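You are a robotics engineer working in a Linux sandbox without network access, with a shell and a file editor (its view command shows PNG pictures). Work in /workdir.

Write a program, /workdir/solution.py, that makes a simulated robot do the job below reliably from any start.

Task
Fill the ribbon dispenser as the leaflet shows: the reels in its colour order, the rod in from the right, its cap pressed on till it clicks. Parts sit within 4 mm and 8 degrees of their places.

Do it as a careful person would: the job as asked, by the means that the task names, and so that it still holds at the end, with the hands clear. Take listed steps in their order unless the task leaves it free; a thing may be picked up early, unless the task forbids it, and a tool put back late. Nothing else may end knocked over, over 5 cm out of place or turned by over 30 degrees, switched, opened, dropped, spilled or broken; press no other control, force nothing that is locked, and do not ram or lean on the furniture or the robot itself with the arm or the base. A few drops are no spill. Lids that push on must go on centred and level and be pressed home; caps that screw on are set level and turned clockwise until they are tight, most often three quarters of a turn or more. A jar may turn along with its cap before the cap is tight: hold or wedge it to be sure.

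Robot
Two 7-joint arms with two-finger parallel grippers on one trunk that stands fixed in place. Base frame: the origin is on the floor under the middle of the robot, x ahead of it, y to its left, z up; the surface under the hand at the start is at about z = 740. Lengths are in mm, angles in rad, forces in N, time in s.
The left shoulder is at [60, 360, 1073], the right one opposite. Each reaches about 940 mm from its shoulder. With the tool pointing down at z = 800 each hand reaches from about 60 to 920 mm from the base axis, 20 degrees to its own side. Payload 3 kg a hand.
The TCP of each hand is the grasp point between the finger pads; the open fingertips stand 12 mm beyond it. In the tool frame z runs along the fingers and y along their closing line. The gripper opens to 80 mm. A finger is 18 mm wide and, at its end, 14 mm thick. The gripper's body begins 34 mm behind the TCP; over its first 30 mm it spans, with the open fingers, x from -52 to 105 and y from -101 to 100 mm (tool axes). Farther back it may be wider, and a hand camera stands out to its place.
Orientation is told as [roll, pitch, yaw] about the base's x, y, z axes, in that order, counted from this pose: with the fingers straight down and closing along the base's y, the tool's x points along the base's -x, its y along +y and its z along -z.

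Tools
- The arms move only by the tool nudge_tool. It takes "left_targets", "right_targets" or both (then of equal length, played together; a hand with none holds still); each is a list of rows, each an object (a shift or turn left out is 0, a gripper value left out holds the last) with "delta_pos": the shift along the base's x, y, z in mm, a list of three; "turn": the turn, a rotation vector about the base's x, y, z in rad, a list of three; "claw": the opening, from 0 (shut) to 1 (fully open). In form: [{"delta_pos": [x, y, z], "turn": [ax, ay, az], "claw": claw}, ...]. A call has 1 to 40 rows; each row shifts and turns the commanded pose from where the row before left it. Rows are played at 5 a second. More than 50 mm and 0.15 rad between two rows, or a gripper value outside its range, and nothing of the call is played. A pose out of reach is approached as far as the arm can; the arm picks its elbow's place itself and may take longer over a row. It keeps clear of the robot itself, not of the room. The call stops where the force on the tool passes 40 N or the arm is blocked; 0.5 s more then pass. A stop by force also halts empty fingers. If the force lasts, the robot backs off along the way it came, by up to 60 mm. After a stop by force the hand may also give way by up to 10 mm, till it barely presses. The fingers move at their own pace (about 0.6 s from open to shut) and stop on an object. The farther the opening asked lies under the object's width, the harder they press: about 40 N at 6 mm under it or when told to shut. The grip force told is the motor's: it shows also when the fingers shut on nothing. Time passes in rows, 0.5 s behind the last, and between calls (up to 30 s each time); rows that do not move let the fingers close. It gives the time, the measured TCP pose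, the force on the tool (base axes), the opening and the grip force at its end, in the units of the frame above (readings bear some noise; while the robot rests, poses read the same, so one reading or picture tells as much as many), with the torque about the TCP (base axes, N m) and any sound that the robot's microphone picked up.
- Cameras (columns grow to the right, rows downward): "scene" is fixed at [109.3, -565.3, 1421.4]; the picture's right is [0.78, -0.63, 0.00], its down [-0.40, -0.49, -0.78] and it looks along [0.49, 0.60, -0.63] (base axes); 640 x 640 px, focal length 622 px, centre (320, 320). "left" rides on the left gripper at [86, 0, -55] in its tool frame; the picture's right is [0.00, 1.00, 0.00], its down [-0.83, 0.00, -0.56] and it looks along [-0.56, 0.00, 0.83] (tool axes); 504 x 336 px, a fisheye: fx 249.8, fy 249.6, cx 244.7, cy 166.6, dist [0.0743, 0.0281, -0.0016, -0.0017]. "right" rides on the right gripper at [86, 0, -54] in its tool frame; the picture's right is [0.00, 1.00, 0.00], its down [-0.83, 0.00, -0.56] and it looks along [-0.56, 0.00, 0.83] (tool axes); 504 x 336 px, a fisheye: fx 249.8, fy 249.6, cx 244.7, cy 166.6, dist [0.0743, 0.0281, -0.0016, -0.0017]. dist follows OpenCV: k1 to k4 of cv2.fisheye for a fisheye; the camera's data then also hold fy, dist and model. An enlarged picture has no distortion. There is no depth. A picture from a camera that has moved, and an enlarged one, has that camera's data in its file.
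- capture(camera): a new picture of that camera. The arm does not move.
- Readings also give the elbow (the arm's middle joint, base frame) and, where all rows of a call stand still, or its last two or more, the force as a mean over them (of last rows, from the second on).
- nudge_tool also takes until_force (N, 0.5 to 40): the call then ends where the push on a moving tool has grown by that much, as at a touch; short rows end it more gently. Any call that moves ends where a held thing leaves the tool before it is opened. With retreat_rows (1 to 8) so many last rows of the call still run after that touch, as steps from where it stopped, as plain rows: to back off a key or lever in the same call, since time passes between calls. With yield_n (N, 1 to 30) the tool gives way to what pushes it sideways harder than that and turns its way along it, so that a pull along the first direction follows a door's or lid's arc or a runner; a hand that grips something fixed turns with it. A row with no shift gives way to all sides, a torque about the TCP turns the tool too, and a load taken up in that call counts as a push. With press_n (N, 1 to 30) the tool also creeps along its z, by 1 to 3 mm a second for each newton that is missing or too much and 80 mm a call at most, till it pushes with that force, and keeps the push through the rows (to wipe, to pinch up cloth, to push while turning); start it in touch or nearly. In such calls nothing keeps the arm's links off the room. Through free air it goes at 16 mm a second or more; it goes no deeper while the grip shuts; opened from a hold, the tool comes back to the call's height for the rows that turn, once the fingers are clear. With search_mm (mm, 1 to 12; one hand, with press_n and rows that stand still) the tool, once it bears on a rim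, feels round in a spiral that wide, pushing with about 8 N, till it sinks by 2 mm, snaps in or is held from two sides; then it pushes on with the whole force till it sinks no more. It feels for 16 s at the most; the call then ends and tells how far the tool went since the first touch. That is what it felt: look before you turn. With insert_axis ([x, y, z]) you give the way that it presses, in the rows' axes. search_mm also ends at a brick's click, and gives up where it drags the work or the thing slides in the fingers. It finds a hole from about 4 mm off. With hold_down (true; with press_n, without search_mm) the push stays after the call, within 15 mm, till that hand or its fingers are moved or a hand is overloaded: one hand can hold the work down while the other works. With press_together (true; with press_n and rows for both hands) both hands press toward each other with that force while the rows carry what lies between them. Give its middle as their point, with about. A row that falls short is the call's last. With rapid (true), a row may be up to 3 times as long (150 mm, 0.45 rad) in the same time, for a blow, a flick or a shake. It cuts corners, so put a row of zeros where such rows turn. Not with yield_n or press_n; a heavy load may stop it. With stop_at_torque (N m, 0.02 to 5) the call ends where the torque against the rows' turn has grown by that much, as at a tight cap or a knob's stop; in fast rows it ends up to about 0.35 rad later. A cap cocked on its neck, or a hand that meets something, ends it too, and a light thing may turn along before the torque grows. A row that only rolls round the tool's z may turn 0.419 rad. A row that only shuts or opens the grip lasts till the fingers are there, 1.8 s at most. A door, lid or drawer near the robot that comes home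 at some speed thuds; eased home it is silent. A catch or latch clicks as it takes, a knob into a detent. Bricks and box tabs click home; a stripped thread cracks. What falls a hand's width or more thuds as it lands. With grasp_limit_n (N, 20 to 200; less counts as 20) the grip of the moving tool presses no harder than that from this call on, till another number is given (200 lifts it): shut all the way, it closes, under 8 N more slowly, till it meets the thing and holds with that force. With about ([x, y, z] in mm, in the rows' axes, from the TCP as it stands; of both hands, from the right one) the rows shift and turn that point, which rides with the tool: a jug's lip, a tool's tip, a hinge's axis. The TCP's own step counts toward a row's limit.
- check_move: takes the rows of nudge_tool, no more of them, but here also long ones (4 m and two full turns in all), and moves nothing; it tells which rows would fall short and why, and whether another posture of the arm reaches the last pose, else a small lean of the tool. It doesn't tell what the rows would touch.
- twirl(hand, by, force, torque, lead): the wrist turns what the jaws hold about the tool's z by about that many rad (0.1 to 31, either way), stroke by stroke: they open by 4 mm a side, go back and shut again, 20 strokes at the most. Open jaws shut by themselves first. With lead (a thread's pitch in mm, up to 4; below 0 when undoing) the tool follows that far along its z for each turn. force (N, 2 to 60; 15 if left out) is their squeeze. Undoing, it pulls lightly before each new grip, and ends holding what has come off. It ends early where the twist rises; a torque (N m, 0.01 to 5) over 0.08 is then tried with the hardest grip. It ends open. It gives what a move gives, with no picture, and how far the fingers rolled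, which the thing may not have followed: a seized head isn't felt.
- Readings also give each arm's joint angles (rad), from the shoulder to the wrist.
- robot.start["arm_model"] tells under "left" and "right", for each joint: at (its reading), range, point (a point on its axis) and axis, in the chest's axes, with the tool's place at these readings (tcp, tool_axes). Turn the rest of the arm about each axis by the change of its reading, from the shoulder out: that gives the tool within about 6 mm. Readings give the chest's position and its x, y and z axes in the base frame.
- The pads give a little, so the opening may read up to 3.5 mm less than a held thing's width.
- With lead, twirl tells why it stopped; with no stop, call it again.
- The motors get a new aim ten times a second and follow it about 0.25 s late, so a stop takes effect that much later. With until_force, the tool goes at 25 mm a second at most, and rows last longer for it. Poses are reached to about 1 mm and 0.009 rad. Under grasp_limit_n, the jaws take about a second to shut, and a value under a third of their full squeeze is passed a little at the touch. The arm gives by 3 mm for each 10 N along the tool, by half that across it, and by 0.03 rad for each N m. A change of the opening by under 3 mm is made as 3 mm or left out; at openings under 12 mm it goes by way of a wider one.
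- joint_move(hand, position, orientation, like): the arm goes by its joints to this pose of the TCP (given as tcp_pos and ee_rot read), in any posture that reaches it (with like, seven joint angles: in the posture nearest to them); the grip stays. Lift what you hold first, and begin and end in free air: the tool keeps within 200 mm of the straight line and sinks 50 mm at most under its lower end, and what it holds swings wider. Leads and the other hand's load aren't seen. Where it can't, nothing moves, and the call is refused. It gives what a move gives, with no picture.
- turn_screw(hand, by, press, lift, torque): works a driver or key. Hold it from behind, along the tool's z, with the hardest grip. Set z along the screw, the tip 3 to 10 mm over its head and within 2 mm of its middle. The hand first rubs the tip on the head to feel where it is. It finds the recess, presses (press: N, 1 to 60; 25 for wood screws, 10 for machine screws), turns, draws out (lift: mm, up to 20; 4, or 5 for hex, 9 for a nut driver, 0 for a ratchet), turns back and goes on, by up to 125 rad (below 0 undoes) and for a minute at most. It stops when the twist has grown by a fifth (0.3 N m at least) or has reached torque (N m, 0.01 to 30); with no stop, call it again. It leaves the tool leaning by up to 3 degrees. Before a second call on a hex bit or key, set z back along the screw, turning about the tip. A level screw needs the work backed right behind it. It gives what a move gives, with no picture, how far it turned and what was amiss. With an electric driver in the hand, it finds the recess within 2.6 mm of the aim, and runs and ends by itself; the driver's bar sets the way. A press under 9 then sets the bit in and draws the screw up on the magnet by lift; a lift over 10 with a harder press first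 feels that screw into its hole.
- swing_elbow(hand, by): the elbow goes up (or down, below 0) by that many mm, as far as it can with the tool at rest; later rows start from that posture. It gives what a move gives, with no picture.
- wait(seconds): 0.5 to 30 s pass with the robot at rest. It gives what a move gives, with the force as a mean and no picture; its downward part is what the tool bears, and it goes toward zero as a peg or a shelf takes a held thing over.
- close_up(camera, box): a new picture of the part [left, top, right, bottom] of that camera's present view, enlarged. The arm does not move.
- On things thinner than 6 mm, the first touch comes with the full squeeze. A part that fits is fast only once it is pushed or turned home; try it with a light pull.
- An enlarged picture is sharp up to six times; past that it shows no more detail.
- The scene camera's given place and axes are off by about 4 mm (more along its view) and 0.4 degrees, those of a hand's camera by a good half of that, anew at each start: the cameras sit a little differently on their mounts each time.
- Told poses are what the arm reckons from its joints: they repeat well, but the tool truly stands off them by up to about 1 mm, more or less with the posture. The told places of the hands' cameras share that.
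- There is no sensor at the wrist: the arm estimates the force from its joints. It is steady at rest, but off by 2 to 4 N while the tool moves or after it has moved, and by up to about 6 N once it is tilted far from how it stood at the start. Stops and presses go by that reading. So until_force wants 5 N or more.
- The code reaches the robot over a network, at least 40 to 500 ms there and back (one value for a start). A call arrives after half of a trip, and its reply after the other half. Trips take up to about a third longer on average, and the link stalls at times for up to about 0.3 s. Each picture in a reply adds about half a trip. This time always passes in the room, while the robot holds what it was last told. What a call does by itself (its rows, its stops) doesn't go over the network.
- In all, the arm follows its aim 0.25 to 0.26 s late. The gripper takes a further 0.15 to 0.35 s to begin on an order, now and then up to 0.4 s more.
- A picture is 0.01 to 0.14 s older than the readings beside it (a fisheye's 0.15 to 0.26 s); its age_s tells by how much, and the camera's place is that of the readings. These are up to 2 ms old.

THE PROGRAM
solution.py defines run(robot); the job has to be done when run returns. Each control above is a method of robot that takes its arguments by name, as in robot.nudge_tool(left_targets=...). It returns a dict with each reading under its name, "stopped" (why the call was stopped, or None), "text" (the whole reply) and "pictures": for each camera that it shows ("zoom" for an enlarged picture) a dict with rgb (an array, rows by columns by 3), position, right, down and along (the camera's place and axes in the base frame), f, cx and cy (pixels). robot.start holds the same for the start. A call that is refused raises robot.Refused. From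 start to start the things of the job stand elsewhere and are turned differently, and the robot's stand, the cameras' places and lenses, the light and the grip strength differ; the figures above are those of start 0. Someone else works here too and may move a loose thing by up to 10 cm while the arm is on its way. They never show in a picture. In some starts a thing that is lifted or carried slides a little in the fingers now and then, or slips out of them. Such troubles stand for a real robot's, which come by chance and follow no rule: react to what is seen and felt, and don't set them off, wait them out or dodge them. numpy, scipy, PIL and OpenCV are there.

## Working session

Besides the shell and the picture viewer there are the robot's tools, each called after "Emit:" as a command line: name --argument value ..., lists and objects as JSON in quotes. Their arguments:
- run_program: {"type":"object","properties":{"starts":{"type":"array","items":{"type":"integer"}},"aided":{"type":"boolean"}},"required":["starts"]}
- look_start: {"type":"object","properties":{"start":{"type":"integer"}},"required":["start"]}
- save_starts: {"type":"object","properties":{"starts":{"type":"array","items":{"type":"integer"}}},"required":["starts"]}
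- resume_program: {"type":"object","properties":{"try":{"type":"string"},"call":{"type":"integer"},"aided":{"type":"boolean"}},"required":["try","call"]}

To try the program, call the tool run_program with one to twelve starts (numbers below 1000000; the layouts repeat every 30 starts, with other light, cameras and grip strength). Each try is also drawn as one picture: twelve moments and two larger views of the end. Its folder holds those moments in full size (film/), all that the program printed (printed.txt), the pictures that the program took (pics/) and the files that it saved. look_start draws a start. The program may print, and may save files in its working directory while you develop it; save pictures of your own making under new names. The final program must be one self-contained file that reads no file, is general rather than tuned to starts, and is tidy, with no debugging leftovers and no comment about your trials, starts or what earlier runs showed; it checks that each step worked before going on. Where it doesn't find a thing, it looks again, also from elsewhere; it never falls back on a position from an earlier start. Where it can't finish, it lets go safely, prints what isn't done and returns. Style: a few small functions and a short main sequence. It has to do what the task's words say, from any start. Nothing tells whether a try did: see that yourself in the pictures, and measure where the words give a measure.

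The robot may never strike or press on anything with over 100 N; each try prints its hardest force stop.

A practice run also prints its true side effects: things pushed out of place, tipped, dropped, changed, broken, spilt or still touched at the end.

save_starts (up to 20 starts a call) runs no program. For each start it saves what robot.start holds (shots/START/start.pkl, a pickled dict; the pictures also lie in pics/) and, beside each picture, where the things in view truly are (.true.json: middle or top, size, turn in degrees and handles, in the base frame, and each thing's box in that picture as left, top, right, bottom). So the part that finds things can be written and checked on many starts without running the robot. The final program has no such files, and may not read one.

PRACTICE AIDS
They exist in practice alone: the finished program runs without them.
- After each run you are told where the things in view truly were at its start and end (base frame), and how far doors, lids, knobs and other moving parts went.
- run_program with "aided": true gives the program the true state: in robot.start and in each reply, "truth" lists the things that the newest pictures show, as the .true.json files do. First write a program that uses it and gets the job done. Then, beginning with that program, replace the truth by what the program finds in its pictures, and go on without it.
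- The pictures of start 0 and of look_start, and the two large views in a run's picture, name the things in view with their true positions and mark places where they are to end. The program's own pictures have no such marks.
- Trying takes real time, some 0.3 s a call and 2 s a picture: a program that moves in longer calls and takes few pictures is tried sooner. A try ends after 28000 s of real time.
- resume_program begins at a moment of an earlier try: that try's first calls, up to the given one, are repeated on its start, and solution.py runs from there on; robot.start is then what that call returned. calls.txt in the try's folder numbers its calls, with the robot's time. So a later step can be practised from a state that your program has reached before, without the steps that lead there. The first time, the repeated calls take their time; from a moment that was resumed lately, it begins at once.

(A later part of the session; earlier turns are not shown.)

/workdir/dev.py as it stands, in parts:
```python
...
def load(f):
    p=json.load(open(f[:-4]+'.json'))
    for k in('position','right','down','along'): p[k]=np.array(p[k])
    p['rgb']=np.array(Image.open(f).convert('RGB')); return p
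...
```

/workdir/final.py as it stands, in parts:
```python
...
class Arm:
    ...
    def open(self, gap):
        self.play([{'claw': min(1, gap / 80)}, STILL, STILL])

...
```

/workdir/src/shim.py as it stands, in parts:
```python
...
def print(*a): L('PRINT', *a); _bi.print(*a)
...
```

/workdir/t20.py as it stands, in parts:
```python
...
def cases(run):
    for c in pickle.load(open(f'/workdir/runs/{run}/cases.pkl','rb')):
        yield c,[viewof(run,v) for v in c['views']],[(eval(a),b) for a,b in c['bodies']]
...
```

```bash
cd /workdir && for s in 0 9 18 27 12; do echo "=== $s"; grep -E "INJECT|FALLEN|PLAN|MAKEROOM|PRINT|SEATED|took" runs/048_start$s/log.txt | cut -c1-210 | sed 's/  */ /g' | awk 'NR>3 && NR<20'; done
```

```text
=== 0
[131 t205 cpu18] PLAN divider left hand [534.6 171.8 792.3 0.1 -15. 0. ] to [659.7 -10.2 797.6 0.1 -15. 0. ] final w 4
[141 t221 cpu19] took divider gap 3.5 [534.6 171.8 792.7 0.4 -15.1 -0.1]
[143 t226 cpu19] INJECT divider row 6 of 12 hand in box frame [-18.1 14.4 109.1]
[145 t232 cpu19] PRINT Mishap: the divider slipped from the fingers
[174 t278 cpu37] FALLEN True [-6.4 -1.4 19.2 12. 19.6 94.1] err [ 0.1 -0.1 0.7] (y-180.0 t94)
[174 t278 cpu38] MAKEROOM [-6.4 -1.4 19.2 12. 19.6 94.1]
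[184 t316 cpu38] took divider gap 3.5 [659.8 16.9 798.6 -0.3 -0.4 0. ]
[190 t328 cpu38] PRINT Mishap: there is no way to take the divider
[212 t364 cpu38] PRINT Mishap: the right hand fell short
[234 t402 cpu38] PRINT Mishap: the right hand fell short
[256 t439 cpu39] PRINT Mishap: the right hand fell short
[278 t477 cpu39] PRINT Mishap: the right hand fell short
[300 t514 cpu39] PRINT Mishap: the right hand fell short
[322 t552 cpu39] PRINT Mishap: the right hand fell short
[344 t588 cpu39] PRINT Mishap: the right hand fell short
[366 t626 cpu40] PRINT Mishap: the right hand fell short
=== 9
[130 t212 cpu18] PLAN divider left hand [484.7 120.9 792.1 0. -0. 0. ] to [610. -61.4 797.8 0. -0. 0. ] final w 4
[140 t230 cpu18] took divider gap 3.7 [484.9 121.1 791.6 0. 0. -0.3]
[142 t235 cpu18] INJECT divider row 6 of 12 hand in box frame [-17.3 14.4 108.1]
[144 t242 cpu18] PRINT Mishap: the divider slipped from the fingers
[173 t291 cpu35] FALLEN True [ -5.3 -30.4 18.1 52.1 12.5 104.7] err [-0.6 -1.8 -0.2] (y180.0 t105)
[173 t291 cpu36] MAKEROOM [ -5.3 -30.4 18.1 52.1 12.5 104.7]
[182 t327 cpu36] took divider gap 3.7 [609.2 -34.1 797.6 0.1 0.3 -0.1]
[188 t340 cpu36] PRINT Mishap: there is no way to take the divider
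[213 t377 cpu53] FALLEN True [ -3.6 -29.6 18.7 51.7 12.4 104.9] err [-0.1 0.2 -0.6] (y-180.0 t105)
[213 t377 cpu54] MAKEROOM [ -3.6 -29.6 18.7 51.7 12.4 104.9]
[213 t377 cpu54] PRINT Mishap: there is no way to take the divider
[238 t431 cpu70] FALLEN True [ -3.7 -30. 18.5 51.8 12.5 104.8] err [-0.1 0.1 -0.8] (y-180.0 t105)
[238 t431 cpu71] MAKEROOM [ -3.7 -30. 18.5 51.8 12.5 104.8]
[238 t431 cpu71] PRINT Mishap: there is no way to take the divider
[263 t484 cpu89] FALLEN True [ -3.2 -29.2 18.5 51.8 12.6 104.7] err [-0. 0.3 -0.7] (y-180.0 t105)
[263 t484 cpu89] MAKEROOM [ -3.2 -29.2 18.5 51.8 12.6 104.7]
=== 18
[129 t199 cpu18] PLAN divider left hand [385.3 170. 792.1 0. 14.9 0. ] to [510.2 -11.6 797.4 0.2 15. 0. ] final w 4
[139 t215 cpu18] took divider gap 3.6 [385.3 170.5 792.4 -0.2 15. 0.1]
[141 t220 cpu18] INJECT divider row 4 of 12 hand in box frame [-54.9 13.6 108.8]
[143 t226 cpu18] PRINT Mishap: the divider slipped from the fingers
[172 t272 cpu36] FALLEN True [-145.4 12.3 23.2 180. -0.3 179.5] err [ 0.1 -1.4 0.7] (y-90.0 t180)
[175 t298 cpu41] PLAN divider left hand [365.1 -13.4 774.2 0.2 0.3 0. ] to [380. -20. 774.1 0.2 0.3 0. ] regrasp w 4
[187 t318 cpu41] took divider gap 3.8 [365. -12.6 774.4 0. 0.2 0.2]
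[195 t328 cpu46] PLAN divider left hand [380.6 -20.4 774.9 0.4 -3.1 -0. ] to [379.9 -20. 775.2 0.4 -3.1 -0. ] regrasp w 4
[206 t350 cpu46] took divider gap 3.8 [381. -20.5 774.2 0.5 -2.9 -0.1]
[214 t360 cpu52] PLAN divider left hand [381.2 -19.7 774.3 0.2 -3.1 0. ] to [379.9 -20. 775.3 0.2 -3.1 0. ] regrasp w 4
[222 t378 cpu52] took divider gap 3.8 [380.8 -19.6 774.9 0.4 -0.3 0.2]
[230 t389 cpu57] PLAN divider left hand [382. -19.8 775.3 0.2 -0.2 0. ] to [380. -20. 774.1 0.2 -0.2 0. ] regrasp w 4
[237 t406 cpu57] took divider gap 3.8 [381.7 -20. 775. 0.5 -0.3 0.2]
[245 t416 cpu62] PLAN divider left hand [382.3 -19.4 774.5 0.2 -3.1 0. ] to [379.9 -20. 775.3 0.2 -3.1 0. ] regrasp w 4
[253 t433 cpu62] took divider gap 3.8 [382.5 -19.1 774.4 0.2 -2.9 0.1]
[259 t444 cpu62] PRINT Mishap: the divider does not come to its place
=== 27
[133 t210 cpu17] PLAN divider left hand [435.1 272.4 792.2 0. 14.9 0. ] to [560.1 90.1 797.8 -0. 15. 0. ] final w 4
[145 t229 cpu18] took divider gap 3.4 [435. 271.9 792.2 0.1 15. 0.1]
[147 t234 cpu18] INJECT divider row 7 of 12 hand in box frame [ -8. 13.6 109.3]
[149 t240 cpu18] PRINT Mishap: the divider slipped from the fingers
[181 t312 cpu37] FALLEN True [ -9.2 5.1 19.5 -0.8 21.2 -90.3] err [-0.7 0.6 0.3] (y0.0 t90)
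[181 t312 cpu38] MAKEROOM [ -9.2 5.1 19.5 -0.8 21.2 -90.3]
[193 t335 cpu38] took divider gap 3.4 [560. 117.2 798.2 -0.3 -0.4 0. ]
[199 t347 cpu38] PRINT Mishap: there is no way to take the divider
[231 t416 cpu56] FALLEN True [ -9.2 5.2 19.4 -0.7 21.2 -90.2] err [-0.8 0.2 0. ] (y0.0 t90)
[234 t426 cpu61] PLAN divider left hand [540.6 82.3 775.4 -0.8 6.2 -0.2] to [449.5 80.2 768.9 -0.8 6.2 -0.2] regrasp w 47
[241 t441 cpu61] took divider gap 46.2 [542.4 83.1 776.8 -0.5 6.3 0.3]
[249 t453 cpu62] PLAN divider left hand [457.7 83.1 765. -90.8 -28. 0. ] to [ 433.2 128.3 774.5 -120. 62. 0. ] regrasp w 64
[261 t475 cpu62] took divider gap 62.7 [458. 83.2 764.8 -90.4 -28.1 -0.3]
[270 t494 cpu62] PLAN divider left hand [440.5 140.1 792.8 -30.1 0. -0. ] to [559.9 90.7 797.6 -0.2 -0. 0. ] final w 4
[282 t516 cpu62] took divider gap 3.4 [439.7 140. 792.6 -30.2 -0.1 0.1]
[296 t539 cpu62] SEATED divider [-0.5 13.8 29.5 0. -0. 0. ] apart 0.0
=== 12
[134 t222 cpu19] PLAN divider left hand [485.4 170.2 792.2 0.1 0.1 0. ] to [610.2 -12. 797.6 0.1 -0. 0. ] final w 4
[146 t242 cpu19] took divider gap 3.5 [485.1 170.4 791.8 0.1 0.2 -0.2]
[148 t247 cpu19] INJECT divider row 6 of 12 hand in box frame [-24.7 14.3 109.4]
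[150 t254 cpu19] PRINT Mishap: the divider slipped from the fingers
[182 t326 cpu38] FALLEN True [ 1.8 13.3 39.2 168.8 89.4 169.4] err [-1.4 -1.8 1.8] (y-90.0 t90)
[205 t361 cpu57] FALLEN True [ 4. 14.1 38.2 35.3 89.7 35.3] err [-0.4 -1.4 0.5] (y-90.0 t90)
[206 t361 cpu58] PLAN divider right hand [607.3 -12.4 822.5 -0.3 -0.2 0. ] to [516.8 -25.4 816.1 59.7 -0.2 0. ] regrasp w 4
[219 t403 cpu58] took divider gap 2.7 [606.3 -12.4 823.6 -0.7 0.3 0. ]
[229 t424 cpu58] PLAN divider left hand [ 527.1 -7.6 804.9 -120.3 -32. -0. ] to [520. 44. 785.5 90. 58. 0. ] regrasp w 4
[239 t445 cpu58] took divider gap 3.8 [ 527.6 -6.6 805.6 -119.6 -31.6 -0.1]
[251 t481 cpu59] PLAN divider right hand [519.8 20.2 792.6 89.8 -0.1 0. ] to [609.1 -12.8 797.3 -0.3 -0. 0. ] final w 4
[258 t497 cpu59] took divider gap 3.5 [520. 19.5 791.5 89.6 0.2 -0. ]
[270 t522 cpu59] SEATED divider [-0.5 13.8 29.5 -0. -0. 0. ] apart 0.0
[273 t527 cpu59] PLAN divider left hand [485.3 212.1 792.1 0.1 0. -0. ] to [609.2 -40.2 797.1 -0.4 -0. 0. ] final w 4
[283 t545 cpu59] took divider gap 3.5 [485.3 212.8 792.6 0.5 -0.2 -0.1]
[285 t551 cpu59] INJECT divider row 4 of 12 hand in box frame [-47.2 -13.5 108.9]
```

```bash
cd /workdir && echo "== 0"; awk -F'[][ ]' '$2>=190 && $2<=212' runs/048_start0/log.txt | cut -c1-260 | sed 's/  */ /g' | head -24; echo "== 12"; awk -F'[][ ]' '$2>=285' runs/048_start12/log.txt | grep -E "INJECT|FALLEN|PLAN|MAKEROOM|PRINT|SEATED|took|watch" | cut -c1-220 | sed 's/  */ /g' | head -48
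```

```text
== 0
[190 t328 cpu38] MISHAP in plan there is no way to take the divider
[190 t328 cpu38] MISHAP in fit there is no way to take the divider
[190 t328 cpu38] PRINT Mishap: there is no way to take the divider
[192 t332 cpu38] untwist left [0.258, 0.23, 0.236, 1.913, -0.068, 0.998, 0.527] [-0.021, -0.197, -0.012, 2.431, -0.005, 0.906, -0.031] None
[194 t334 cpu38] untwist right [-0.094, -0.185, -0.045, 2.419, -0.014, 0.908, -0.133] [-0.094, -0.185, -0.045, 2.419, -0.014, 0.908, -0.133] None
[194 t334 cpu38] locate divider
[197 t339 cpu38] watch left ok pic 197 dispenser white q 0.81 at [660.7 -23.1 748.5 -0.2 -0.1 -0. ] moved 0.9 err [0.7 0.9 0.5] (y-90.0 t0)
[202 t348 cpu38] untwist left [-0.651, 0.627, 1.216, 1.96, -0.384, 0.674, -0.637] [-0.026, -0.195, -0.007, 2.433, 0.0, 0.904, -0.03] None
[210 t360 cpu38] untwist left [0.731, 0.22, -0.066, 2.026, -0.461, 0.593, 1.011] [-0.014, -0.199, -0.021, 2.436, -0.002, 0.901, -0.033] None
[212 t364 cpu38] nudge_tool ['right_targets'] right hand out of reach, approached as far as the arm can: row 15 (row 15: the arm is stretched; short by 7.0 ('right', [701.2, -30.7, 1021.0], [-2.1, 0.9, 0.1], 80.0)
[212 t364 cpu38] MISHAP in find_fallen the right hand fell short
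[212 t364 cpu38] MISHAP in locate the right hand fell short
[212 t364 cpu38] MISHAP in fit the right hand fell short
[212 t364 cpu38] PRINT Mishap: the right hand fell short
== 12
[285 t551 cpu59] INJECT divider row 4 of 12 hand in box frame [-47.2 -13.5 108.9]
[287 t557 cpu59] PRINT Mishap: the divider slipped from the fingers
[294 t570 cpu59] watch left ok pic 294 dispenser white q 0.89 at [611.1 -25.9 747.7 0. -0. -0. ] moved 1.9 err [ 1.1 -0.9 -0.3] (y-90.0 t0)
[319 t630 cpu77] watch right ok pic 319 divider wood q 0.57 at [602.4 15. 789.3 179.5 16.8 -89.3] moved 3.4 err [-7.6 -1. 12.3] (y-90.0 t0)
[319 t630 cpu77] FALLEN True [ -8.6 40.9 41.7 179.4 16.8 -89.3] err [-7.6 -1. 12.3] (y-90.0 t0)
[319 t630 cpu101] MAKEROOM [ -8.6 40.9 41.7 179.4 16.8 -89.3]
[319 t630 cpu101] PRINT Mishap: there is no way to take the divider
[326 t666 cpu101] watch right ok pic 326 dispenser white q 0.89 at [609.3 -26. 747.9 -0.4 0. 0. ] moved 2.4 err [-0.7 -1. -0.1] (y-90.0 t0)
[347 t695 cpu119] watch left FAIL pic 347 divider wood q 0.36 at [604.3 19.3 796.8 -2.2 -0.3 -86.2] moved 4.7 err [-5.7 3.3 19.8] (y-90.0 t0)
[350 t719 cpu119] watch left ok pic 350 divider wood q 0.55 at [602. 17.7 794.9 0.7 -5.9 -88.4] moved 4.9 err [-8. 1.7 17.9] (y-90.0 t0)
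[350 t719 cpu119] FALLEN True [ -7.5 43.6 47.1 1.1 -5.9 -88.4] err [-8. 1.7 17.9] (y-90.0 t0)
[351 t719 cpu121] PLAN divider left hand [602. 20.7 808.4 -89.2 -28. 0. ] to [ 473.2 28.3 774.5 -120. 62. 0. ] regrasp w 64
[354 t728 cpu121] watch left FAIL pic 354 divider wood q 0.32 at [601.8 18.6 802.5 180. -0.3 91.2] moved 8.2 err [-8.2 2.6 25.5] (y-90.0 t0)
[356 t730 cpu121] watch left FAIL pic 356 divider wood q 0.24 at [602.1 12.7 798.9 179.9 1.4 88.2] moved 5.5 err [-7.9 -3.3 21.9] (y-90.0 t0)
[356 t730 cpu121] PRINT Mishap: the divider has moved
[363 t744 cpu121] watch left FAIL pic 363 divider wood q 0.56 at [ 601.8 17.7 795.4 -179.1 5.7 87.7] moved 4.2 err [-8.2 1.7 18.4] (y-90.0 t0)
[366 t748 cpu121] watch left FAIL pic 366 divider wood q 0.49 at [601.4 15.5 793.3 179.7 0.3 90.4] moved 2.8 err [-8.6 -0.5 16.3] (y-90.0 t0)
[369 t752 cpu121] watch left ok pic 369 divider wood q 0.58 at [ 603.8 13.1 794.7 -179.8 3.4 88.5] moved 5.0 err [-6.2 -2.9 17.7] (y-90.0 t0)
[370 t752 cpu122] PLAN divider left hand [603.8 16.1 808.2 -89.8 -28. 0. ] to [ 473.2 28.3 774.5 -120. 62. 0. ] regrasp w 64
[373 t762 cpu123] watch left FAIL pic 373 divider wood q 0.38 at [611.7 12.8 795.2 178.7 0.1 92.6] moved 8.3 err [ 1.7 -3.2 18.2] (y-90.0 t0)
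[375 t764 cpu123] watch left FAIL pic 375 divider wood q 0.28 at [604.6 15.6 797.2 178.5 0.6 95.2] moved 5.0 err [-5.4 -0.4 20.2] (y-90.0 t0)
[375 t764 cpu123] PRINT Mishap: the divider has moved
[382 t776 cpu123] watch left FAIL pic 382 divider wood q 0.49 at [608.3 17.8 799.1 178.8 1.9 91.5] moved 6.6 err [-1.7 1.8 22.1] (y-90.0 t0)
[385 t779 cpu123] watch left FAIL pic 385 divider wood q 0.48 at [ 603.2 15. 791.4 -179.9 1.2 89.9] moved 3.9 err [-6.8 -1. 14.4] (y-90.0 t0)
[388 t783 cpu123] watch left FAIL pic 388 divider wood q 0.44 at [603.9 18.4 794.9 180. 2.2 89.8] moved 5.5 err [-6.1 2.4 17.9] (y-90.0 t0)
[389 t783 cpu123] watch left ok pic 389 dispenser white q 0.92 at [610.3 -25.8 748.6 0. 0. -0. ] moved 1.6 err [ 0.3 -0.8 0.6] (y-90.0 t0)
[410 t815 cpu142] watch left FAIL pic 410 divider wood q 0.34 at [610.4 15.6 786.4 175.3 3.5 98.6] moved 10.9 err [ 0.4 -0.4 9.4] (y-90.0 t0)
[413 t840 cpu142] watch left ok pic 413 divider wood q 0.57 at [ 602.4 18.4 793.4 -179.8 8.4 90. ] moved 4.3 err [-7.6 2.4 16.4] (y-90.0 t0)
[413 t840 cpu142] FALLEN True [ -7.9 44.2 44.8 -179.9 8.4 90. ] err [-7.6 2.4 16.4] (y-90.0 t0)
[414 t840 cpu144] PLAN divider left hand [600.4 21.4 806.8 -94.3 -27.6 9.5] to [ 473.2 28.3 774.5 -120. 62. 0. ] regrasp w 64
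[417 t848 cpu144] watch left FAIL pic 417 divider wood q 0.34 at [ 607. 23. 790.7 -169.4 9.2 95.4] moved 8.6 err [-3. 7. 13.7] (y-90.0 t0)
[419 t851 cpu144] watch left FAIL pic 419 divider wood q 0.51 at [606.3 18.7 789.1 180. 4.4 90.8] moved 7.2 err [-3.7 2.7 12.1] (y-90.0 t0)
[419 t851 cpu144] PRINT Mishap: the divider has moved
[426 t864 cpu144] watch left FAIL pic 426 divider wood q 0.52 at [ 602.4 18.9 793.4 -180. 8.9 90.2] moved 0.5 err [-7.6 2.9 16.4] (y-90.0 t0)
[429 t867 cpu144] watch left FAIL pic 429 divider wood q 0.45 at [597.2 19.3 792.1 179.1 8.4 91. ] moved 5.7 err [-12.8 3.3 15.1] (y-90.0 t0)
[432 t871 cpu144] watch left FAIL pic 432 divider wood q 0.56 at [ 603.9 13.5 793.7 -179.7 5.1 88.6] moved 5.0 err [-6.1 -2.5 16.7] (y-90.0 t0)
[433 t871 cpu144] watch left ok pic 433 dispenser white q 0.93 at [610.3 -25.5 748.5 0. 0. -0. ] moved 0.3 err [ 0.3 -0.5 0.5] (y-90.0 t0)
[454 t903 cpu166] watch left FAIL pic 454 divider wood q 0.00 at [609.7 16.4 787.6 179.8 7.8 -89.5] moved 0.0 err [-0.3 0.4 10.6] (y-90.0 t0)
[457 t930 cpu166] watch left ok pic 457 divider wood q 0.43 at [612.3 17.1 782.5 179.9 9. -83.4] moved 8.5 err [2.3 1.1 5.5] (y-90.0 t0)
[457 t930 cpu166] FALLEN True [ 2. 42.6 34. 179.9 9. -83.4] err [2.3 1.1 5.5] (y-90.0 t0)
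[457 t930 cpu167] MAKEROOM [ 2. 42.6 34. 179.9 9. -83.4]
[457 t930 cpu167] PRINT Mishap: there is no way to take the divider
[464 t943 cpu167] watch left ok pic 464 dispenser white q 0.89 at [610.8 -25.9 748.6 0.1 -0.1 -0. ] moved 0.5 err [ 0.7 -0.9 0.6] (y-90.0 t0)
[485 t974 cpu188] watch left FAIL pic 485 divider wood q 0.34 at [605.2 8.8 788.9 179.9 13.5 -88.3] moved 6.6 err [-4.8 -7.2 11.9] (y-90.0 t0)
[488 t1000 cpu188] watch left ok pic 488 divider wood q 0.59 at [602.9 15.7 789.4 179.8 18.9 -89.7] moved 5.6 err [-7.1 -0.3 12.4] (y-90.0 t0)
[488 t1000 cpu188] FALLEN True [ -7.8 41.6 40.8 179.8 18.9 -89.7] err [-7.1 -0.3 12.4] (y-90.0 t0)
[488 t1000 cpu205] MAKEROOM [ -7.8 41.6 40.8 179.8 18.9 -89.7]
[488 t1000 cpu205] PRINT Mishap: there is no way to take the divider
```

```bash
cd /workdir && cat src/p2.py
```

```text
# ---------------------------------------------------------------- pictures

# Hue and its range, then the ranges of saturation and brightness, all relative to the grey mat.
TINTS = {'red': (-4, 14, .52, 1, .3, 9), 'yellow': (46, 8, .5, 1, .8, 9), 'green': (141, 35, .22, 1, .1, 9),
         'blue': (221, 22, .33, 1, .1, 9), 'pink': (-12, 24, .16, .5, .9, 9), 'wood': (32, 10, .24, .85, .6, 9),
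         'white': (0, 180, 0, .27, 1.05, 9), 'black': (0, 180, 0, .35, 0, .75), 'grey': (0, 180, 0, .2, .5, 1.7),
         'glaring wood': (52, 16, .19, .42, 2, 9)}
COLOURS = 'red', 'yellow', 'green', 'blue', 'pink'
SIDES = np.array([np.cos(np.arange(8) * np.pi / 4), np.sin(np.arange(8) * np.pi / 4)])


def tinted(colours, name):
    """How well white-balanced colours fit a tint, from 0 to 1."""
    hue, spread, pale, rich, dark, bright = TINTS[name]
    row = np.float32(np.append(colours, (0, 0, 0))).reshape(1, -1, 3)
    h, s, v = cv2.cvtColor(row, cv2.COLOR_RGB2HSV)[0, :-1].T
    misfit = [(abs((h - hue + 180) % 360 - 180) - spread) / 6, (pale - s) / .08, (s - rich) / .08,
              (dark - v) / .3, (v - bright) / .3]
    fit = (1 - np.clip(np.max(misfit, axis=0), 0, 1)).reshape(np.shape(colours)[:-1])
    return np.maximum(fit, tinted(colours, 'glaring wood')) if name == 'wood' else fit


def filled(inner, outer, name):
    """How well the colours just inside an outline fit a tint; glossy black shows best against those outside."""
    if name == 'black':
        return np.clip((1 - inner.mean(-1) / (outer.mean(-1) + .01)) / .25, 0, 1)
    return tinted(inner, name)


class View:
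    """A picture with its camera's pose, the bodies of the hand that took it, and the mat's colour."""

    def __init__(self, picture, mount=np.eye(4), grey=100, bodies=()):
        self.lens, self.bodies = picture, list(bodies)
        self.told = np.eye(4)
        self.told[:3] = np.column_stack([picture[key] for key in ('right', 'down', 'along', 'position')])
        self.told[:3, :3] = Rotation.from_matrix(self.told[:3, :3]).as_matrix()
        self.camera = self.told @ mount
        self.eye = self.camera[:3, 3]
        self.image = cv2.GaussianBlur(np.float32(picture['rgb'] / grey), (0, 0), .6)

    def pixels(self, points):
        lens, local = self.lens, (points - self.eye) @ self.camera[:3, :3]
        flat = local[..., :2] / np.maximum(local[..., 2:], 1)
        if lens.get('model') == 'fisheye':
            radius = norm(flat, axis=-1, keepdims=True) + 1e-9
            theta = np.arctan(radius)
            flat = flat * theta * np.polyval([*lens['dist'][::-1], 1], theta ** 2) / radius
        return flat * (lens['f'], lens.get('fy', lens['f'])) + (lens['cx'] - .5, lens['cy'] - .5)

    def inside(self, pixels, border=3):
        return ((pixels > border) & (pixels < np.subtract(self.image.shape[1::-1], border + 1))).all(-1)

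    def colours(self, pixels):
        count = pixels.size // 2
        rows = np.resize(np.float32(pixels), (count // 256 + 1, 256, 2))
        colours = cv2.remap(self.image, rows, None, cv2.INTER_LINEAR, borderMode=cv2.BORDER_REPLICATE)
        return colours.reshape(-1, 3)[:count].reshape(*pixels.shape[:-1], 3)

    def shows(self, points, bodies=()):
        """Which points are in the picture and hidden neither by the hand nor by these bodies."""
        shown = self.inside(self.pixels(points))
        for shape, pose in [*self.bodies, *bodies]:
            back = inv(pose)
            shown[shown] = ~shape.hides(carried(back, points[shown]), carried(back, self.eye), 1)
        return shown

    def free_of(self, bodies):
        """A map of the picture that is 0 at its border, on the hand and on these bodies, else 1."""
        free = np.pad(np.ones(np.subtract(self.image.shape[:2], 4), np.uint8), 2)
        for shape, pose in [*self.bodies, *bodies]:
            for corners in shape.pieces:
                points = carried(pose, corners)
                points = points[(points - self.eye) @ self.camera[:3, 2] > 10]
                if len(points):
                    cv2.fillConvexPoly(free, cv2.convexHull(np.int32(self.pixels(points))), 0)
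        return cv2.erode(free, np.ones((3, 3)))


class Edges:
    """The edge points of a shape at a pose that a view shows, with their normals in the picture."""

    def __init__(self, view, shape, tint, pose, bodies=(), sketch=False):
        index, outline = shape.seen_from(carried(inv(pose), view.eye))
        if sketch:
            shown = outline & (np.cumsum(outline) % (1 + outline.sum() // 48) == 0)
        else:
            shown = view.shows(carried(pose, shape.points[index]), bodies)
        index, self.outline, self.share = index[shown], outline[shown], shown.sum() / max(len(shown), 1)
        self.view, self.tint, self.local = view, tint, shape.points[index]
        self.usable = self.outline.sum() >= 8
        points = carried(pose, self.local)
        self.pixels = view.pixels(points)
        strokes = view.pixels(points + .1 * shape.strokes[index] @ pose[:3, :3].T) - self.pixels
        self.along, self.lengths = unit(strokes), norm(strokes, axis=1) + 1e-6
        outward = view.pixels(points + .1 * (shape.first + shape.second)[index] @ pose[:3, :3].T) - self.pixels
        normals = self.along[:, ::-1] * (1, -1)
        self.normals = normals * np.where((normals * outward).sum(1) < 0, -1, 1)[:, None]
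        self.scale = view.lens['f'] / norm(carried(pose, shape.middle) - view.eye)
        self.side = max(2, round(shape.grain * self.scale / 4))

    def scan(self, reach):
        """Every half pixel along each normal: the offset, the colour's slope and how like the shape's edge it is."""
        offsets = np.arange(-np.ceil(reach) - self.side, np.ceil(reach) + self.side + .1, .5)
        line = self.pixels[:, None] + offsets[:, None] * self.normals[:, None]
        colours = np.mean([self.view.colours(line + k * self.along[:, None]) for k in (-1.5, 0, 1.5)], axis=0)
        slope = norm(gaussian_filter1d(colours, 1.4, axis=1, order=1, mode='nearest'), axis=2)
        peaks = (slope >= np.roll(slope, 1, 1)) & (slope > np.roll(slope, -1, 1)) & (abs(offsets) <= reach)
        inner, outer = np.roll(colours, 2 * self.side, 1), np.roll(colours, -2 * self.side, 1)
        contrast = np.minimum(10 * slope, norm(inner - outer, axis=2)) / (colours.mean(2) + .3)
        fill = np.where(self.outline[:, None], .4 + .6 * filled(inner, outer, self.tint), .8)
        return offsets, slope, peaks * fill * contrast / (contrast + .12)

    def match(self, reach):
        """Pairs each point with the likeliest edge of the picture within reach pixels."""
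        offsets, slope, likeness = self.scan(reach)
        rows, best = np.arange(len(slope)), np.argmax(likeness * np.exp(-(offsets / reach) ** 2), axis=1)
        before, here, after = (slope[rows, best + k] for k in (-1, 0, 1))
        self.offset = offsets[best] + np.clip((after - before) / np.maximum(2 * here - before - after, 1e-6), -1, 1) / 4
        self.found, self.strength = self.pixels + self.offset[:, None] * self.normals, likeness[rows, best]
        return self

    def misfit(self, pose):
        return ((self.view.pixels(carried(pose, self.local)) - self.pixels) * self.normals).sum(1)

    def slopes(self, pose, axes):
        """How many pixels each point moves along its normal for each of the pose's six steps."""
        return np.array([self.misfit(nudged(pose, step, axes)) - self.misfit(pose) for step in np.eye(6) * .01]) / .01

    def quality(self):
        """From 0 to 1: how many points lie on an edge of the picture, with the tint inside the outline."""
        if not self.usable:
            return 0
        tolerance = max(.8, .3 * self.scale)
        self.match(2 * tolerance)
        support = np.minimum(self.strength / np.where(self.outline, .6, .35), 1)
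        support *= np.exp(-.5 * (self.offset / tolerance) ** 2)
        pixels, across = self.pixels[self.outline], 1.5 * self.side * self.normals[self.outline]
        inner, outer = self.view.colours(pixels - across), self.view.colours(pixels + across)
        return self.all_round(support) * (filled(inner, outer, self.tint).mean() * min(1, 3 * self.share)) ** .5

    def all_round(self, values):
        """A mean of the points' values that is low unless they are good on every side of the shape."""
        sides = np.maximum(self.normals @ SIDES, 0) ** 4 * self.lengths[:, None] / self.lengths.sum()
        return np.exp(np.log((values @ sides + .002) / (sides.sum(0) + .005)).mean(-1))


def rough_step(edges, pose, spread, axes):
    """Searches the whole spread about the pose for the step that lays most points on edges."""
    slopes, random = edges.slopes(pose, axes), np.random.default_rng(0)
    sway = norm(slopes.T * spread, axis=1).mean()
    offsets, _, likeness = edges.scan(4 * sway + 2)
    steps = np.zeros((1, 6))
    for width in 1, .5, .25, .12, .06:
        blur = max(1, .3 * sway * width)
        near = np.exp(-.5 * (np.arange(-6 * blur, 6 * blur + 1) / 2 / blur) ** 2)
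        field = grey_dilation(likeness, structure=near[None] - 1)
        steps = np.vstack([steps, random.choice(steps, 1200) + random.normal(size=(1200, 6)) * spread * width])
        columns = np.clip((steps @ slopes - offsets[0]) * 2 + .5, 0, len(offsets) - 1).astype(int)
        scores = field[np.arange(len(field)), columns].mean(1) - .004 * np.square(steps / spread).sum(1)
        steps = steps[np.argsort(-scores)[:40]]
    return steps[0]


def refine(view, shape, tint, pose, spread, bodies=(), axes=np.eye(3)):
    """Fits a shape's edges to the view, within about spread of pose; gives the pose and its quality."""
    edges, prior = Edges(view, shape, tint, pose, bodies), np.diag(1 / np.square(spread))
    if not edges.usable:
        return pose, 0
    step = rough_step(edges, pose, np.array(spread), axes)
    for mm in 2.5, 1.5, 1, .7:
        here = nudged(pose, step, axes)
        edges = Edges(view, shape, tint, here, bodies)
        if not edges.usable:
            return pose, 0
        reach, slopes, change = max(1.5, mm * edges.scale), edges.slopes(here, axes), np.zeros(6)
        edges.match(reach)
        for _ in range(4):
            weighted = slopes * edges.strength ** 2 / (1 + (3 * (change @ slopes - edges.offset) / reach) ** 2)
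            weighted *= 300 / len(edges.offset)
            change = np.linalg.solve(weighted @ slopes.T + prior, weighted @ edges.offset - prior @ step)
        step = step + change
    pose = nudged(pose, step, axes)
    return pose, Edges(view, shape, tint, pose, bodies).quality()


def looked_up(free, pixels):
    return free[tuple(np.clip(np.int32(pixels[..., 1 - k] + .5), 0, free.shape[k] - 1) for k in (0, 1))] > 0


def outline_scores(view, free, shape, tint, pose, shifts):
    """For each shift of the pose, how well the tint fills the shape's outline and ends there."""
    edges = Edges(view, shape, tint, pose, sketch=True)
    pixels = view.pixels(shifts[:, None] + carried(pose, edges.local))
    across = edges.normals * shape.grain * edges.scale * .9
    inner, outer = view.colours(pixels - across), view.colours(pixels + across)
    contrast = np.clip(norm(inner - outer, axis=2) / (norm(inner + outer, axis=2) + .3) / .18, 0, 1)
    return edges.all_round(np.where(looked_up(free, pixels), filled(inner, outer, tint) * contrast, .2))


def distinct(shape, poses, grains):
    """The first six poses of a shape that differ by so many of its grains."""
    kept = []
    for pose in poses:
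        if len(kept) < 6 and all(apart(shape, pose, other) > grains * shape.grain for other in kept):
            kept.append(pose)
    return kept


def guesses(view, free, shape, tint, rest, spots):
    """The likeliest poses of a shape on one of the spots, in a rest given as roll, height and range of yaw."""
    (roll, height, span), square, found = rest, block((-1, 0, 1), (-1, 0, 1), (0,)), []
    places, rim = spots + (0, 0, height), .47 * np.ptp(shape.corners, axis=0) * (span <= 60 and not roll)
    around = view.pixels(places[:, None] + np.vstack([square * min(15, shape.radius / 3), square * rim]))
    places = places[(looked_up(free, around) * tinted(view.colours(around), tint)).sum(1) > 1.5]
    cells = np.unique(places[:, :2] // (20 * shape.grain), axis=0, return_inverse=True)[1].ravel()
    yaws = np.linspace(-span / 2, span / 2, 1 + 2 * int(span * shape.radius / shape.grain / 240))
    for cell, yaw in product(np.unique(cells), yaws):
        middle = places[cells == cell].mean(0)
        pose, shifts = frame(*middle, yaw, roll=roll) @ frame(*-shape.middle), places[cells == cell] - middle
        scores = outline_scores(view, free, shape, tint, pose, shifts)
        found += [(scores[k], pose, shifts[k]) for k in np.flatnonzero(scores > max(.2, .7 * scores.max()))]
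    found.sort(key=lambda item: -item[0])
    return distinct(shape, [nudged(pose, shift) for _, pose, shift in found[:300]], 2.5)


def carved(views, bodies, mat, tint, grid):
    """For each point of the grid, how surely it has the tint in all views that show it; below 0 within the bodies."""
    fill, telling = np.ones(len(grid)), np.zeros(len(grid))
    for view in views:
        shown, pixels, rays = view.shows(grid, bodies), view.pixels(grid), grid - view.eye
        fill[shown] = np.minimum(fill, tinted(view.colours(pixels), tint))[shown]
        against_mat = mat.distance(grid + rays * (MAT_HEIGHT - grid[:, 2:]) / rays[:, 2:]) < -8
        free = view.free_of([body for body in bodies if body[0] is not BOX])
        telling += shown & against_mat & looked_up(free, pixels)
    fill *= np.interp(telling, (0, 3), (.3, 1))
    for shape, pose in bodies:
        fill[shape.distance(carried(inv(pose), grid)) < -1.5] = -1
    return fill


def tumbles(views, bodies, mat, shape, tint, near):
    """The likeliest poses, turned any way, at which a shape near a point fills the space that has its tint."""
    corner, counts, random = np.r_[near[:2] - 110, MAT_HEIGHT], (74, 74, 32), np.random.default_rng(0)
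    cells = block(*map(range, counts))
    fill = carved(views, bodies, mat, tint, corner + 3 * cells)
    rim = np.flatnonzero((shape.first * shape.second).sum(1) < .85)
    rim = rim[::1 + len(rim) // 70]
    outward = unit(shape.first + shape.second)[rim]
    probes = np.vstack([shape.points[rim] - shape.middle + mm * outward for mm in (-2.5, 6)])

    def scores(states):
        points = Rotation.from_rotvec(states[:, 3:], degrees=True).as_matrix() @ probes.T + states[:, :3, None]
        inner, outer = np.hsplit(map_coordinates(fill.reshape(counts), points.swapaxes(0, 1) / 3, order=1), 2)
        return inner.mean(1) - .7 * np.maximum(outer, 0).mean(1)

    states = np.c_[3 * random.choice(cells[np.argsort(-fill)[:max(100, (fill > .6).sum())]], 30000),
                   Rotation.random(30000, random).as_rotvec(degrees=True)]
    for width, count in zip(np.geomspace(6, .7, 40), np.geomspace(400, 60, 40).astype(int)):
        states = states[np.argsort(-scores(states))[:count]]
        tries = states + random.normal(size=(20, count, 6)) * width * (1, 1, 1, 2, 2, 2)
        tries[0] = states
        states = tries[scores(tries.reshape(-1, 6)).reshape(20, -1).argmax(0), np.arange(count)]
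    return distinct(shape, [nudged(frame(*corner), state) @ frame(*-shape.middle) for state in states], 1.5)


def mount_from(sightings):
    """The camera's pose on its mount under which the box stands still and level in all (view, box pose) pairs."""
    start = frame(*sightings[0][1][:2, 3], MAT_HEIGHT, figures(sightings[0][1])[3])

    def misfits(step):
        mount, box = nudged(np.eye(4), step[:6]), nudged(start, step[6:])
        errors = [inv(box) @ view.told @ mount @ inv(view.camera) @ seen for view, seen in sightings]
        return np.concatenate([step / (3, 3, 4, .3, .3, .3, 99, 99, .5, .1, .1, 99)] + [
            np.r_[e[:3, 3] / .4, Rotation.from_matrix(e[:3, :3]).as_rotvec(degrees=True) / .2] for e in errors])
    return nudged(np.eye(4), least_squares(misfits, np.zeros(12), loss='soft_l1').x[:6])


def mat_in(views):
    """The space over the mat: a column on the rectangle round the largest grey patch at its height."""
    grid = block(np.arange(150, 1050, 5), np.arange(-650, 650, 5), (MAT_HEIGHT,))
    shown = np.array([view.shows(grid) for view in views])
    grey = shown * np.array([tinted(view.colours(view.pixels(grid)), 'grey') for view in views])
    mask = np.uint8(grey.sum(0) > .6 * shown.sum(0)).reshape(180, -1)
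    mask = cv2.morphologyEx(cv2.morphologyEx(mask, cv2.MORPH_OPEN, np.ones((5, 5))), cv2.MORPH_CLOSE, np.ones((1, 27)))
    labels = cv2.connectedComponents(mask)[1].ravel()
    patch = grid[labels == np.bincount(labels[labels > 0]).argmax()]
    corners = cv2.boxPoints(cv2.minAreaRect(np.float32(patch[:, :2])))
    return Shape([np.array([(x, y, z) for x, y in corners for z in (0, 2000)])], spacing=2000)
```

```bash
cd /workdir && ls *.py | tr '\n' ' '; echo; grep -l cases.pkl *.py; ls runs/*/cases.pkl | wc -l; cat dev.py | head -30; cat ov.py | head -20; nproc
```

```text
c1.py d1.py dev.py e1.py e2.py e3.py e4.py e48.py e49.py ed.py endv.py endv2.py final.py g1.py g2.py g3.py lay.py lay2.py lib0.py mont.py ov.py p498.py p498b.py r1.py r2.py roll.py slip.py solution.py t1.py t10.py t11.py t12.py t13.py t14.py t15.py t16.py t17.py t18.py t19.py t2.py t20.py t21.py t22.py t23.py t24.py t25.py t26.py t27.py t28.py t29.py t3.py t30.py t30b.py t31.py t32.py t33.py t34.py t35.py t4.py t5.py t6.py t7.py t8.py t9.py tail.py vt.py w1.py w2.py x2.py 
solution.py
t20.py
t35.py
87
import json,glob,numpy as np,cv2
from PIL import Image
from scipy.spatial.transform import Rotation as Rot
from scipy.optimize import least_squares
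from scipy import ndimage as ndi
def V(*a): return np.array(a,float)
def load(f):
    p=json.load(open(f[:-4]+'.json'))
    for k in('position','right','down','along'): p[k]=np.array(p[k])
    p['rgb']=np.array(Image.open(f).convert('RGB')); return p
def mounted(p,m):
    A=np.array([p['right'],p['down'],p['along']]).T
    q=dict(p); q['position']=p['position']+A@m[:3]; A=A@Rot.from_rotvec(np.array(m[3:6])/100).as_matrix()
    q['right'],q['down'],q['along']=A.T; return q
def proj(p,P):
    q=(np.asarray(P)-p['position'])@np.array([p['right'],p['down'],p['along']]).T
    return q[...,:2]/q[...,2:]*p['f']+[p['cx']-.5,p['cy']-.5]
def ortho(p,o,ex,ey,w,h,s=6,grid=5):
    u,v=np.meshgrid((np.arange(int(2*w*s))+.5)/s-w,(np.arange(int(2*h*s))+.5)/s-h)
    uv=proj(p,o+u[...,None]*np.array(ex)+v[...,None]*np.array(ey)).astype(np.float32)
    im=cv2.remap(p['rgb'],uv[...,0],uv[...,1],cv2.INTER_CUBIC)
    if grid:
        for a in np.arange(-(w//grid)*grid,w,grid):
            x=int((a+w)*s); cv2.line(im,(x,0),(x,8),(255,0,0),1)
            if a%(2*grid)==0: cv2.putText(im,'%d'%a,(x-8,20),0,.35,(255,0,0),1)
        for b in np.arange(-(h//grid)*grid,h,grid):
            y=int((b+h)*s); cv2.line(im,(0,y),(8,y),(255,0,0),1)
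            if b%(2*grid)==0: cv2.putText(im,'%d'%b,(10,y+4),0,.35,(255,0,0),1)
            for a in np.arange(-(w//grid)*grid,w,grid): im[y,int((a+w)*s)]=(255,0,0)
    return im
"""ov.py RUN n n n ... : overlays of logged fits"""
import sys,pickle,glob,json
from dev import save,load
exec(open('/workdir/final.py').read())
np.set_printoptions(precision=2,suppress=True,linewidth=200)
def fits(run): return pickle.load(open(glob.glob(f'/workdir/runs/{run}/fits.pkl')[0],'rb'))
def picfile(run,n):
    d=glob.glob(f'/workdir/runs/{run}')[0]
    calls=[int(l.split()[0]) for l in open(d+'/calls.txt') if l.split()[-1] in('capture','close_up')]
    files=sorted((f for f in glob.glob(d+'/pics/*.png') if '/000_' not in f),key=lambda f:int(f.split('/')[-1].split('_')[0]))
    return files[calls.index(n)]
def viewof(run,f):
    v=View(load(picfile(run,f['n'])),f['mount'],f['grey'],[(eval(a),b) for a,b in f['hand']]); return v
def bod(f): return [(eval(a),b) for a,b in f['bodies']]
def draw(view,shape,pose,bodies=(),k=1,tint='white'):
    im=cv2.resize(view.lens['rgb'],None,fx=k,fy=k,interpolation=cv2.INTER_CUBIC)
    e=Edges(view,shape,tint,pose,bodies)
    for u,o in zip((e.pixels+.5)*k-.5,e.outline): cv2.circle(im,tuple((u*16).astype(int)),16,(0,255,0) if o else (255,0,255),-1,cv2.LINE_AA,4)
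    return im
if __name__=='__main__':
2
```

```bash
cd /workdir && cat t35.py; echo ----; cat t20.py; python3 - <<'E'
import pickle,glob
n=0
for f in sorted(glob.glob('runs/*/cases.pkl')):
    c=pickle.load(open(f,'rb')); 
    if any(x['truth'] for x in c): n+=len(c)
print(n)
E
```

```text
"""quality of the seats as candidates in all saved fallen cases, against the truth"""
import sys,time
from t20 import *
N={'DIVIDER':'divider','REEL':'ribbon reel'}
for f in sorted(glob.glob('runs/*/cases.pkl')):
    run=f.split('/')[1]
    if int(run[:3])<20 or int(run[:3])%2!=int(sys.argv[1]): continue
    try: C=list(cases(run))
    except Exception as e: print(run,'skip',repr(e)[:50]); continue
    for k,(c,views,bodies) in enumerate(C):
        if c['shape'] not in N: continue
        shape=eval(c['shape']); tint=c['tint']; box=[b for a,b in bodies if a is BOX][0]; out=[]; t=time.time()
        for seat in {DIVIDER:SLOTS,REEL:BAYS}[shape]:
            pose=box@seat
            for view, width in zip(2 * views, np.geomspace(3, .5, 2 * len(views))):
                pose = refine(view, shape, tint, pose, width * np.array((1, 1, 1, 2, 2, 2)), bodies)[0]
            q=np.mean([Edges(view, shape, tint, pose, bodies).quality() for view in views])
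            d=min([norm(carried(pose,shape.middle)-x['centre']) for x in c['truth'] if x['name']==N[c['shape']]]+[999])
            out.append('%.2f(%.0f)'%(q,d))
        print(run,k,tint,*out,'t %.1f'%(time.time()-t),flush=True)
----
"""t20.py RUN... : redo find_fallen offline"""
import sys,time
from ov import *
def cases(run):
    for c in pickle.load(open(f'/workdir/runs/{run}/cases.pkl','rb')):
        yield c,[viewof(run,v) for v in c['views']],[(eval(a),b) for a,b in c['bodies']]
def matof(c,bodies):
    if 'mat' in c: return Shape([c['mat']],spacing=2000)
    bx,by=[b for a,b in bodies if a is BOX][0][:2,3]
    return Shape([block((bx-190,bx+110),(by-350,by+350),(0,2000))],spacing=2000)
if __name__=='__main__':
    ims=[]
    for arg in sys.argv[1:]:
        run,k=arg.split(':'); c,views,bodies=list(cases(run))[int(k)]; shape=eval(c['shape']); tint=c['tint']
        t=time.time(); P=tumbles(views,bodies,matof(c,bodies),shape,tint,c['near']); print(arg,len(views),'views, t %.1f'%(time.time()-t))
        fits=[]
        for pose in P:
            p0=pose
            for view, width in zip(2 * views, np.geomspace(3, .5, 2 * len(views))):
                pose = refine(view, shape, tint, pose, width * np.array((1, 1, 1, 2, 2, 2)), bodies)[0]
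            q=[Edges(view, shape, tint, pose, bodies).quality() for view in views]; fits.append((np.mean(q),pose))
            print('  ',figures(p0),figures(pose),np.array(q))
        best=max(fits,key=lambda f:f[0])[1]
        ims+=[draw(v,shape,best,bodies,tint=tint) for v in views[:3]]
    save(ims,'/workdir/v/m.png',3)
211
```

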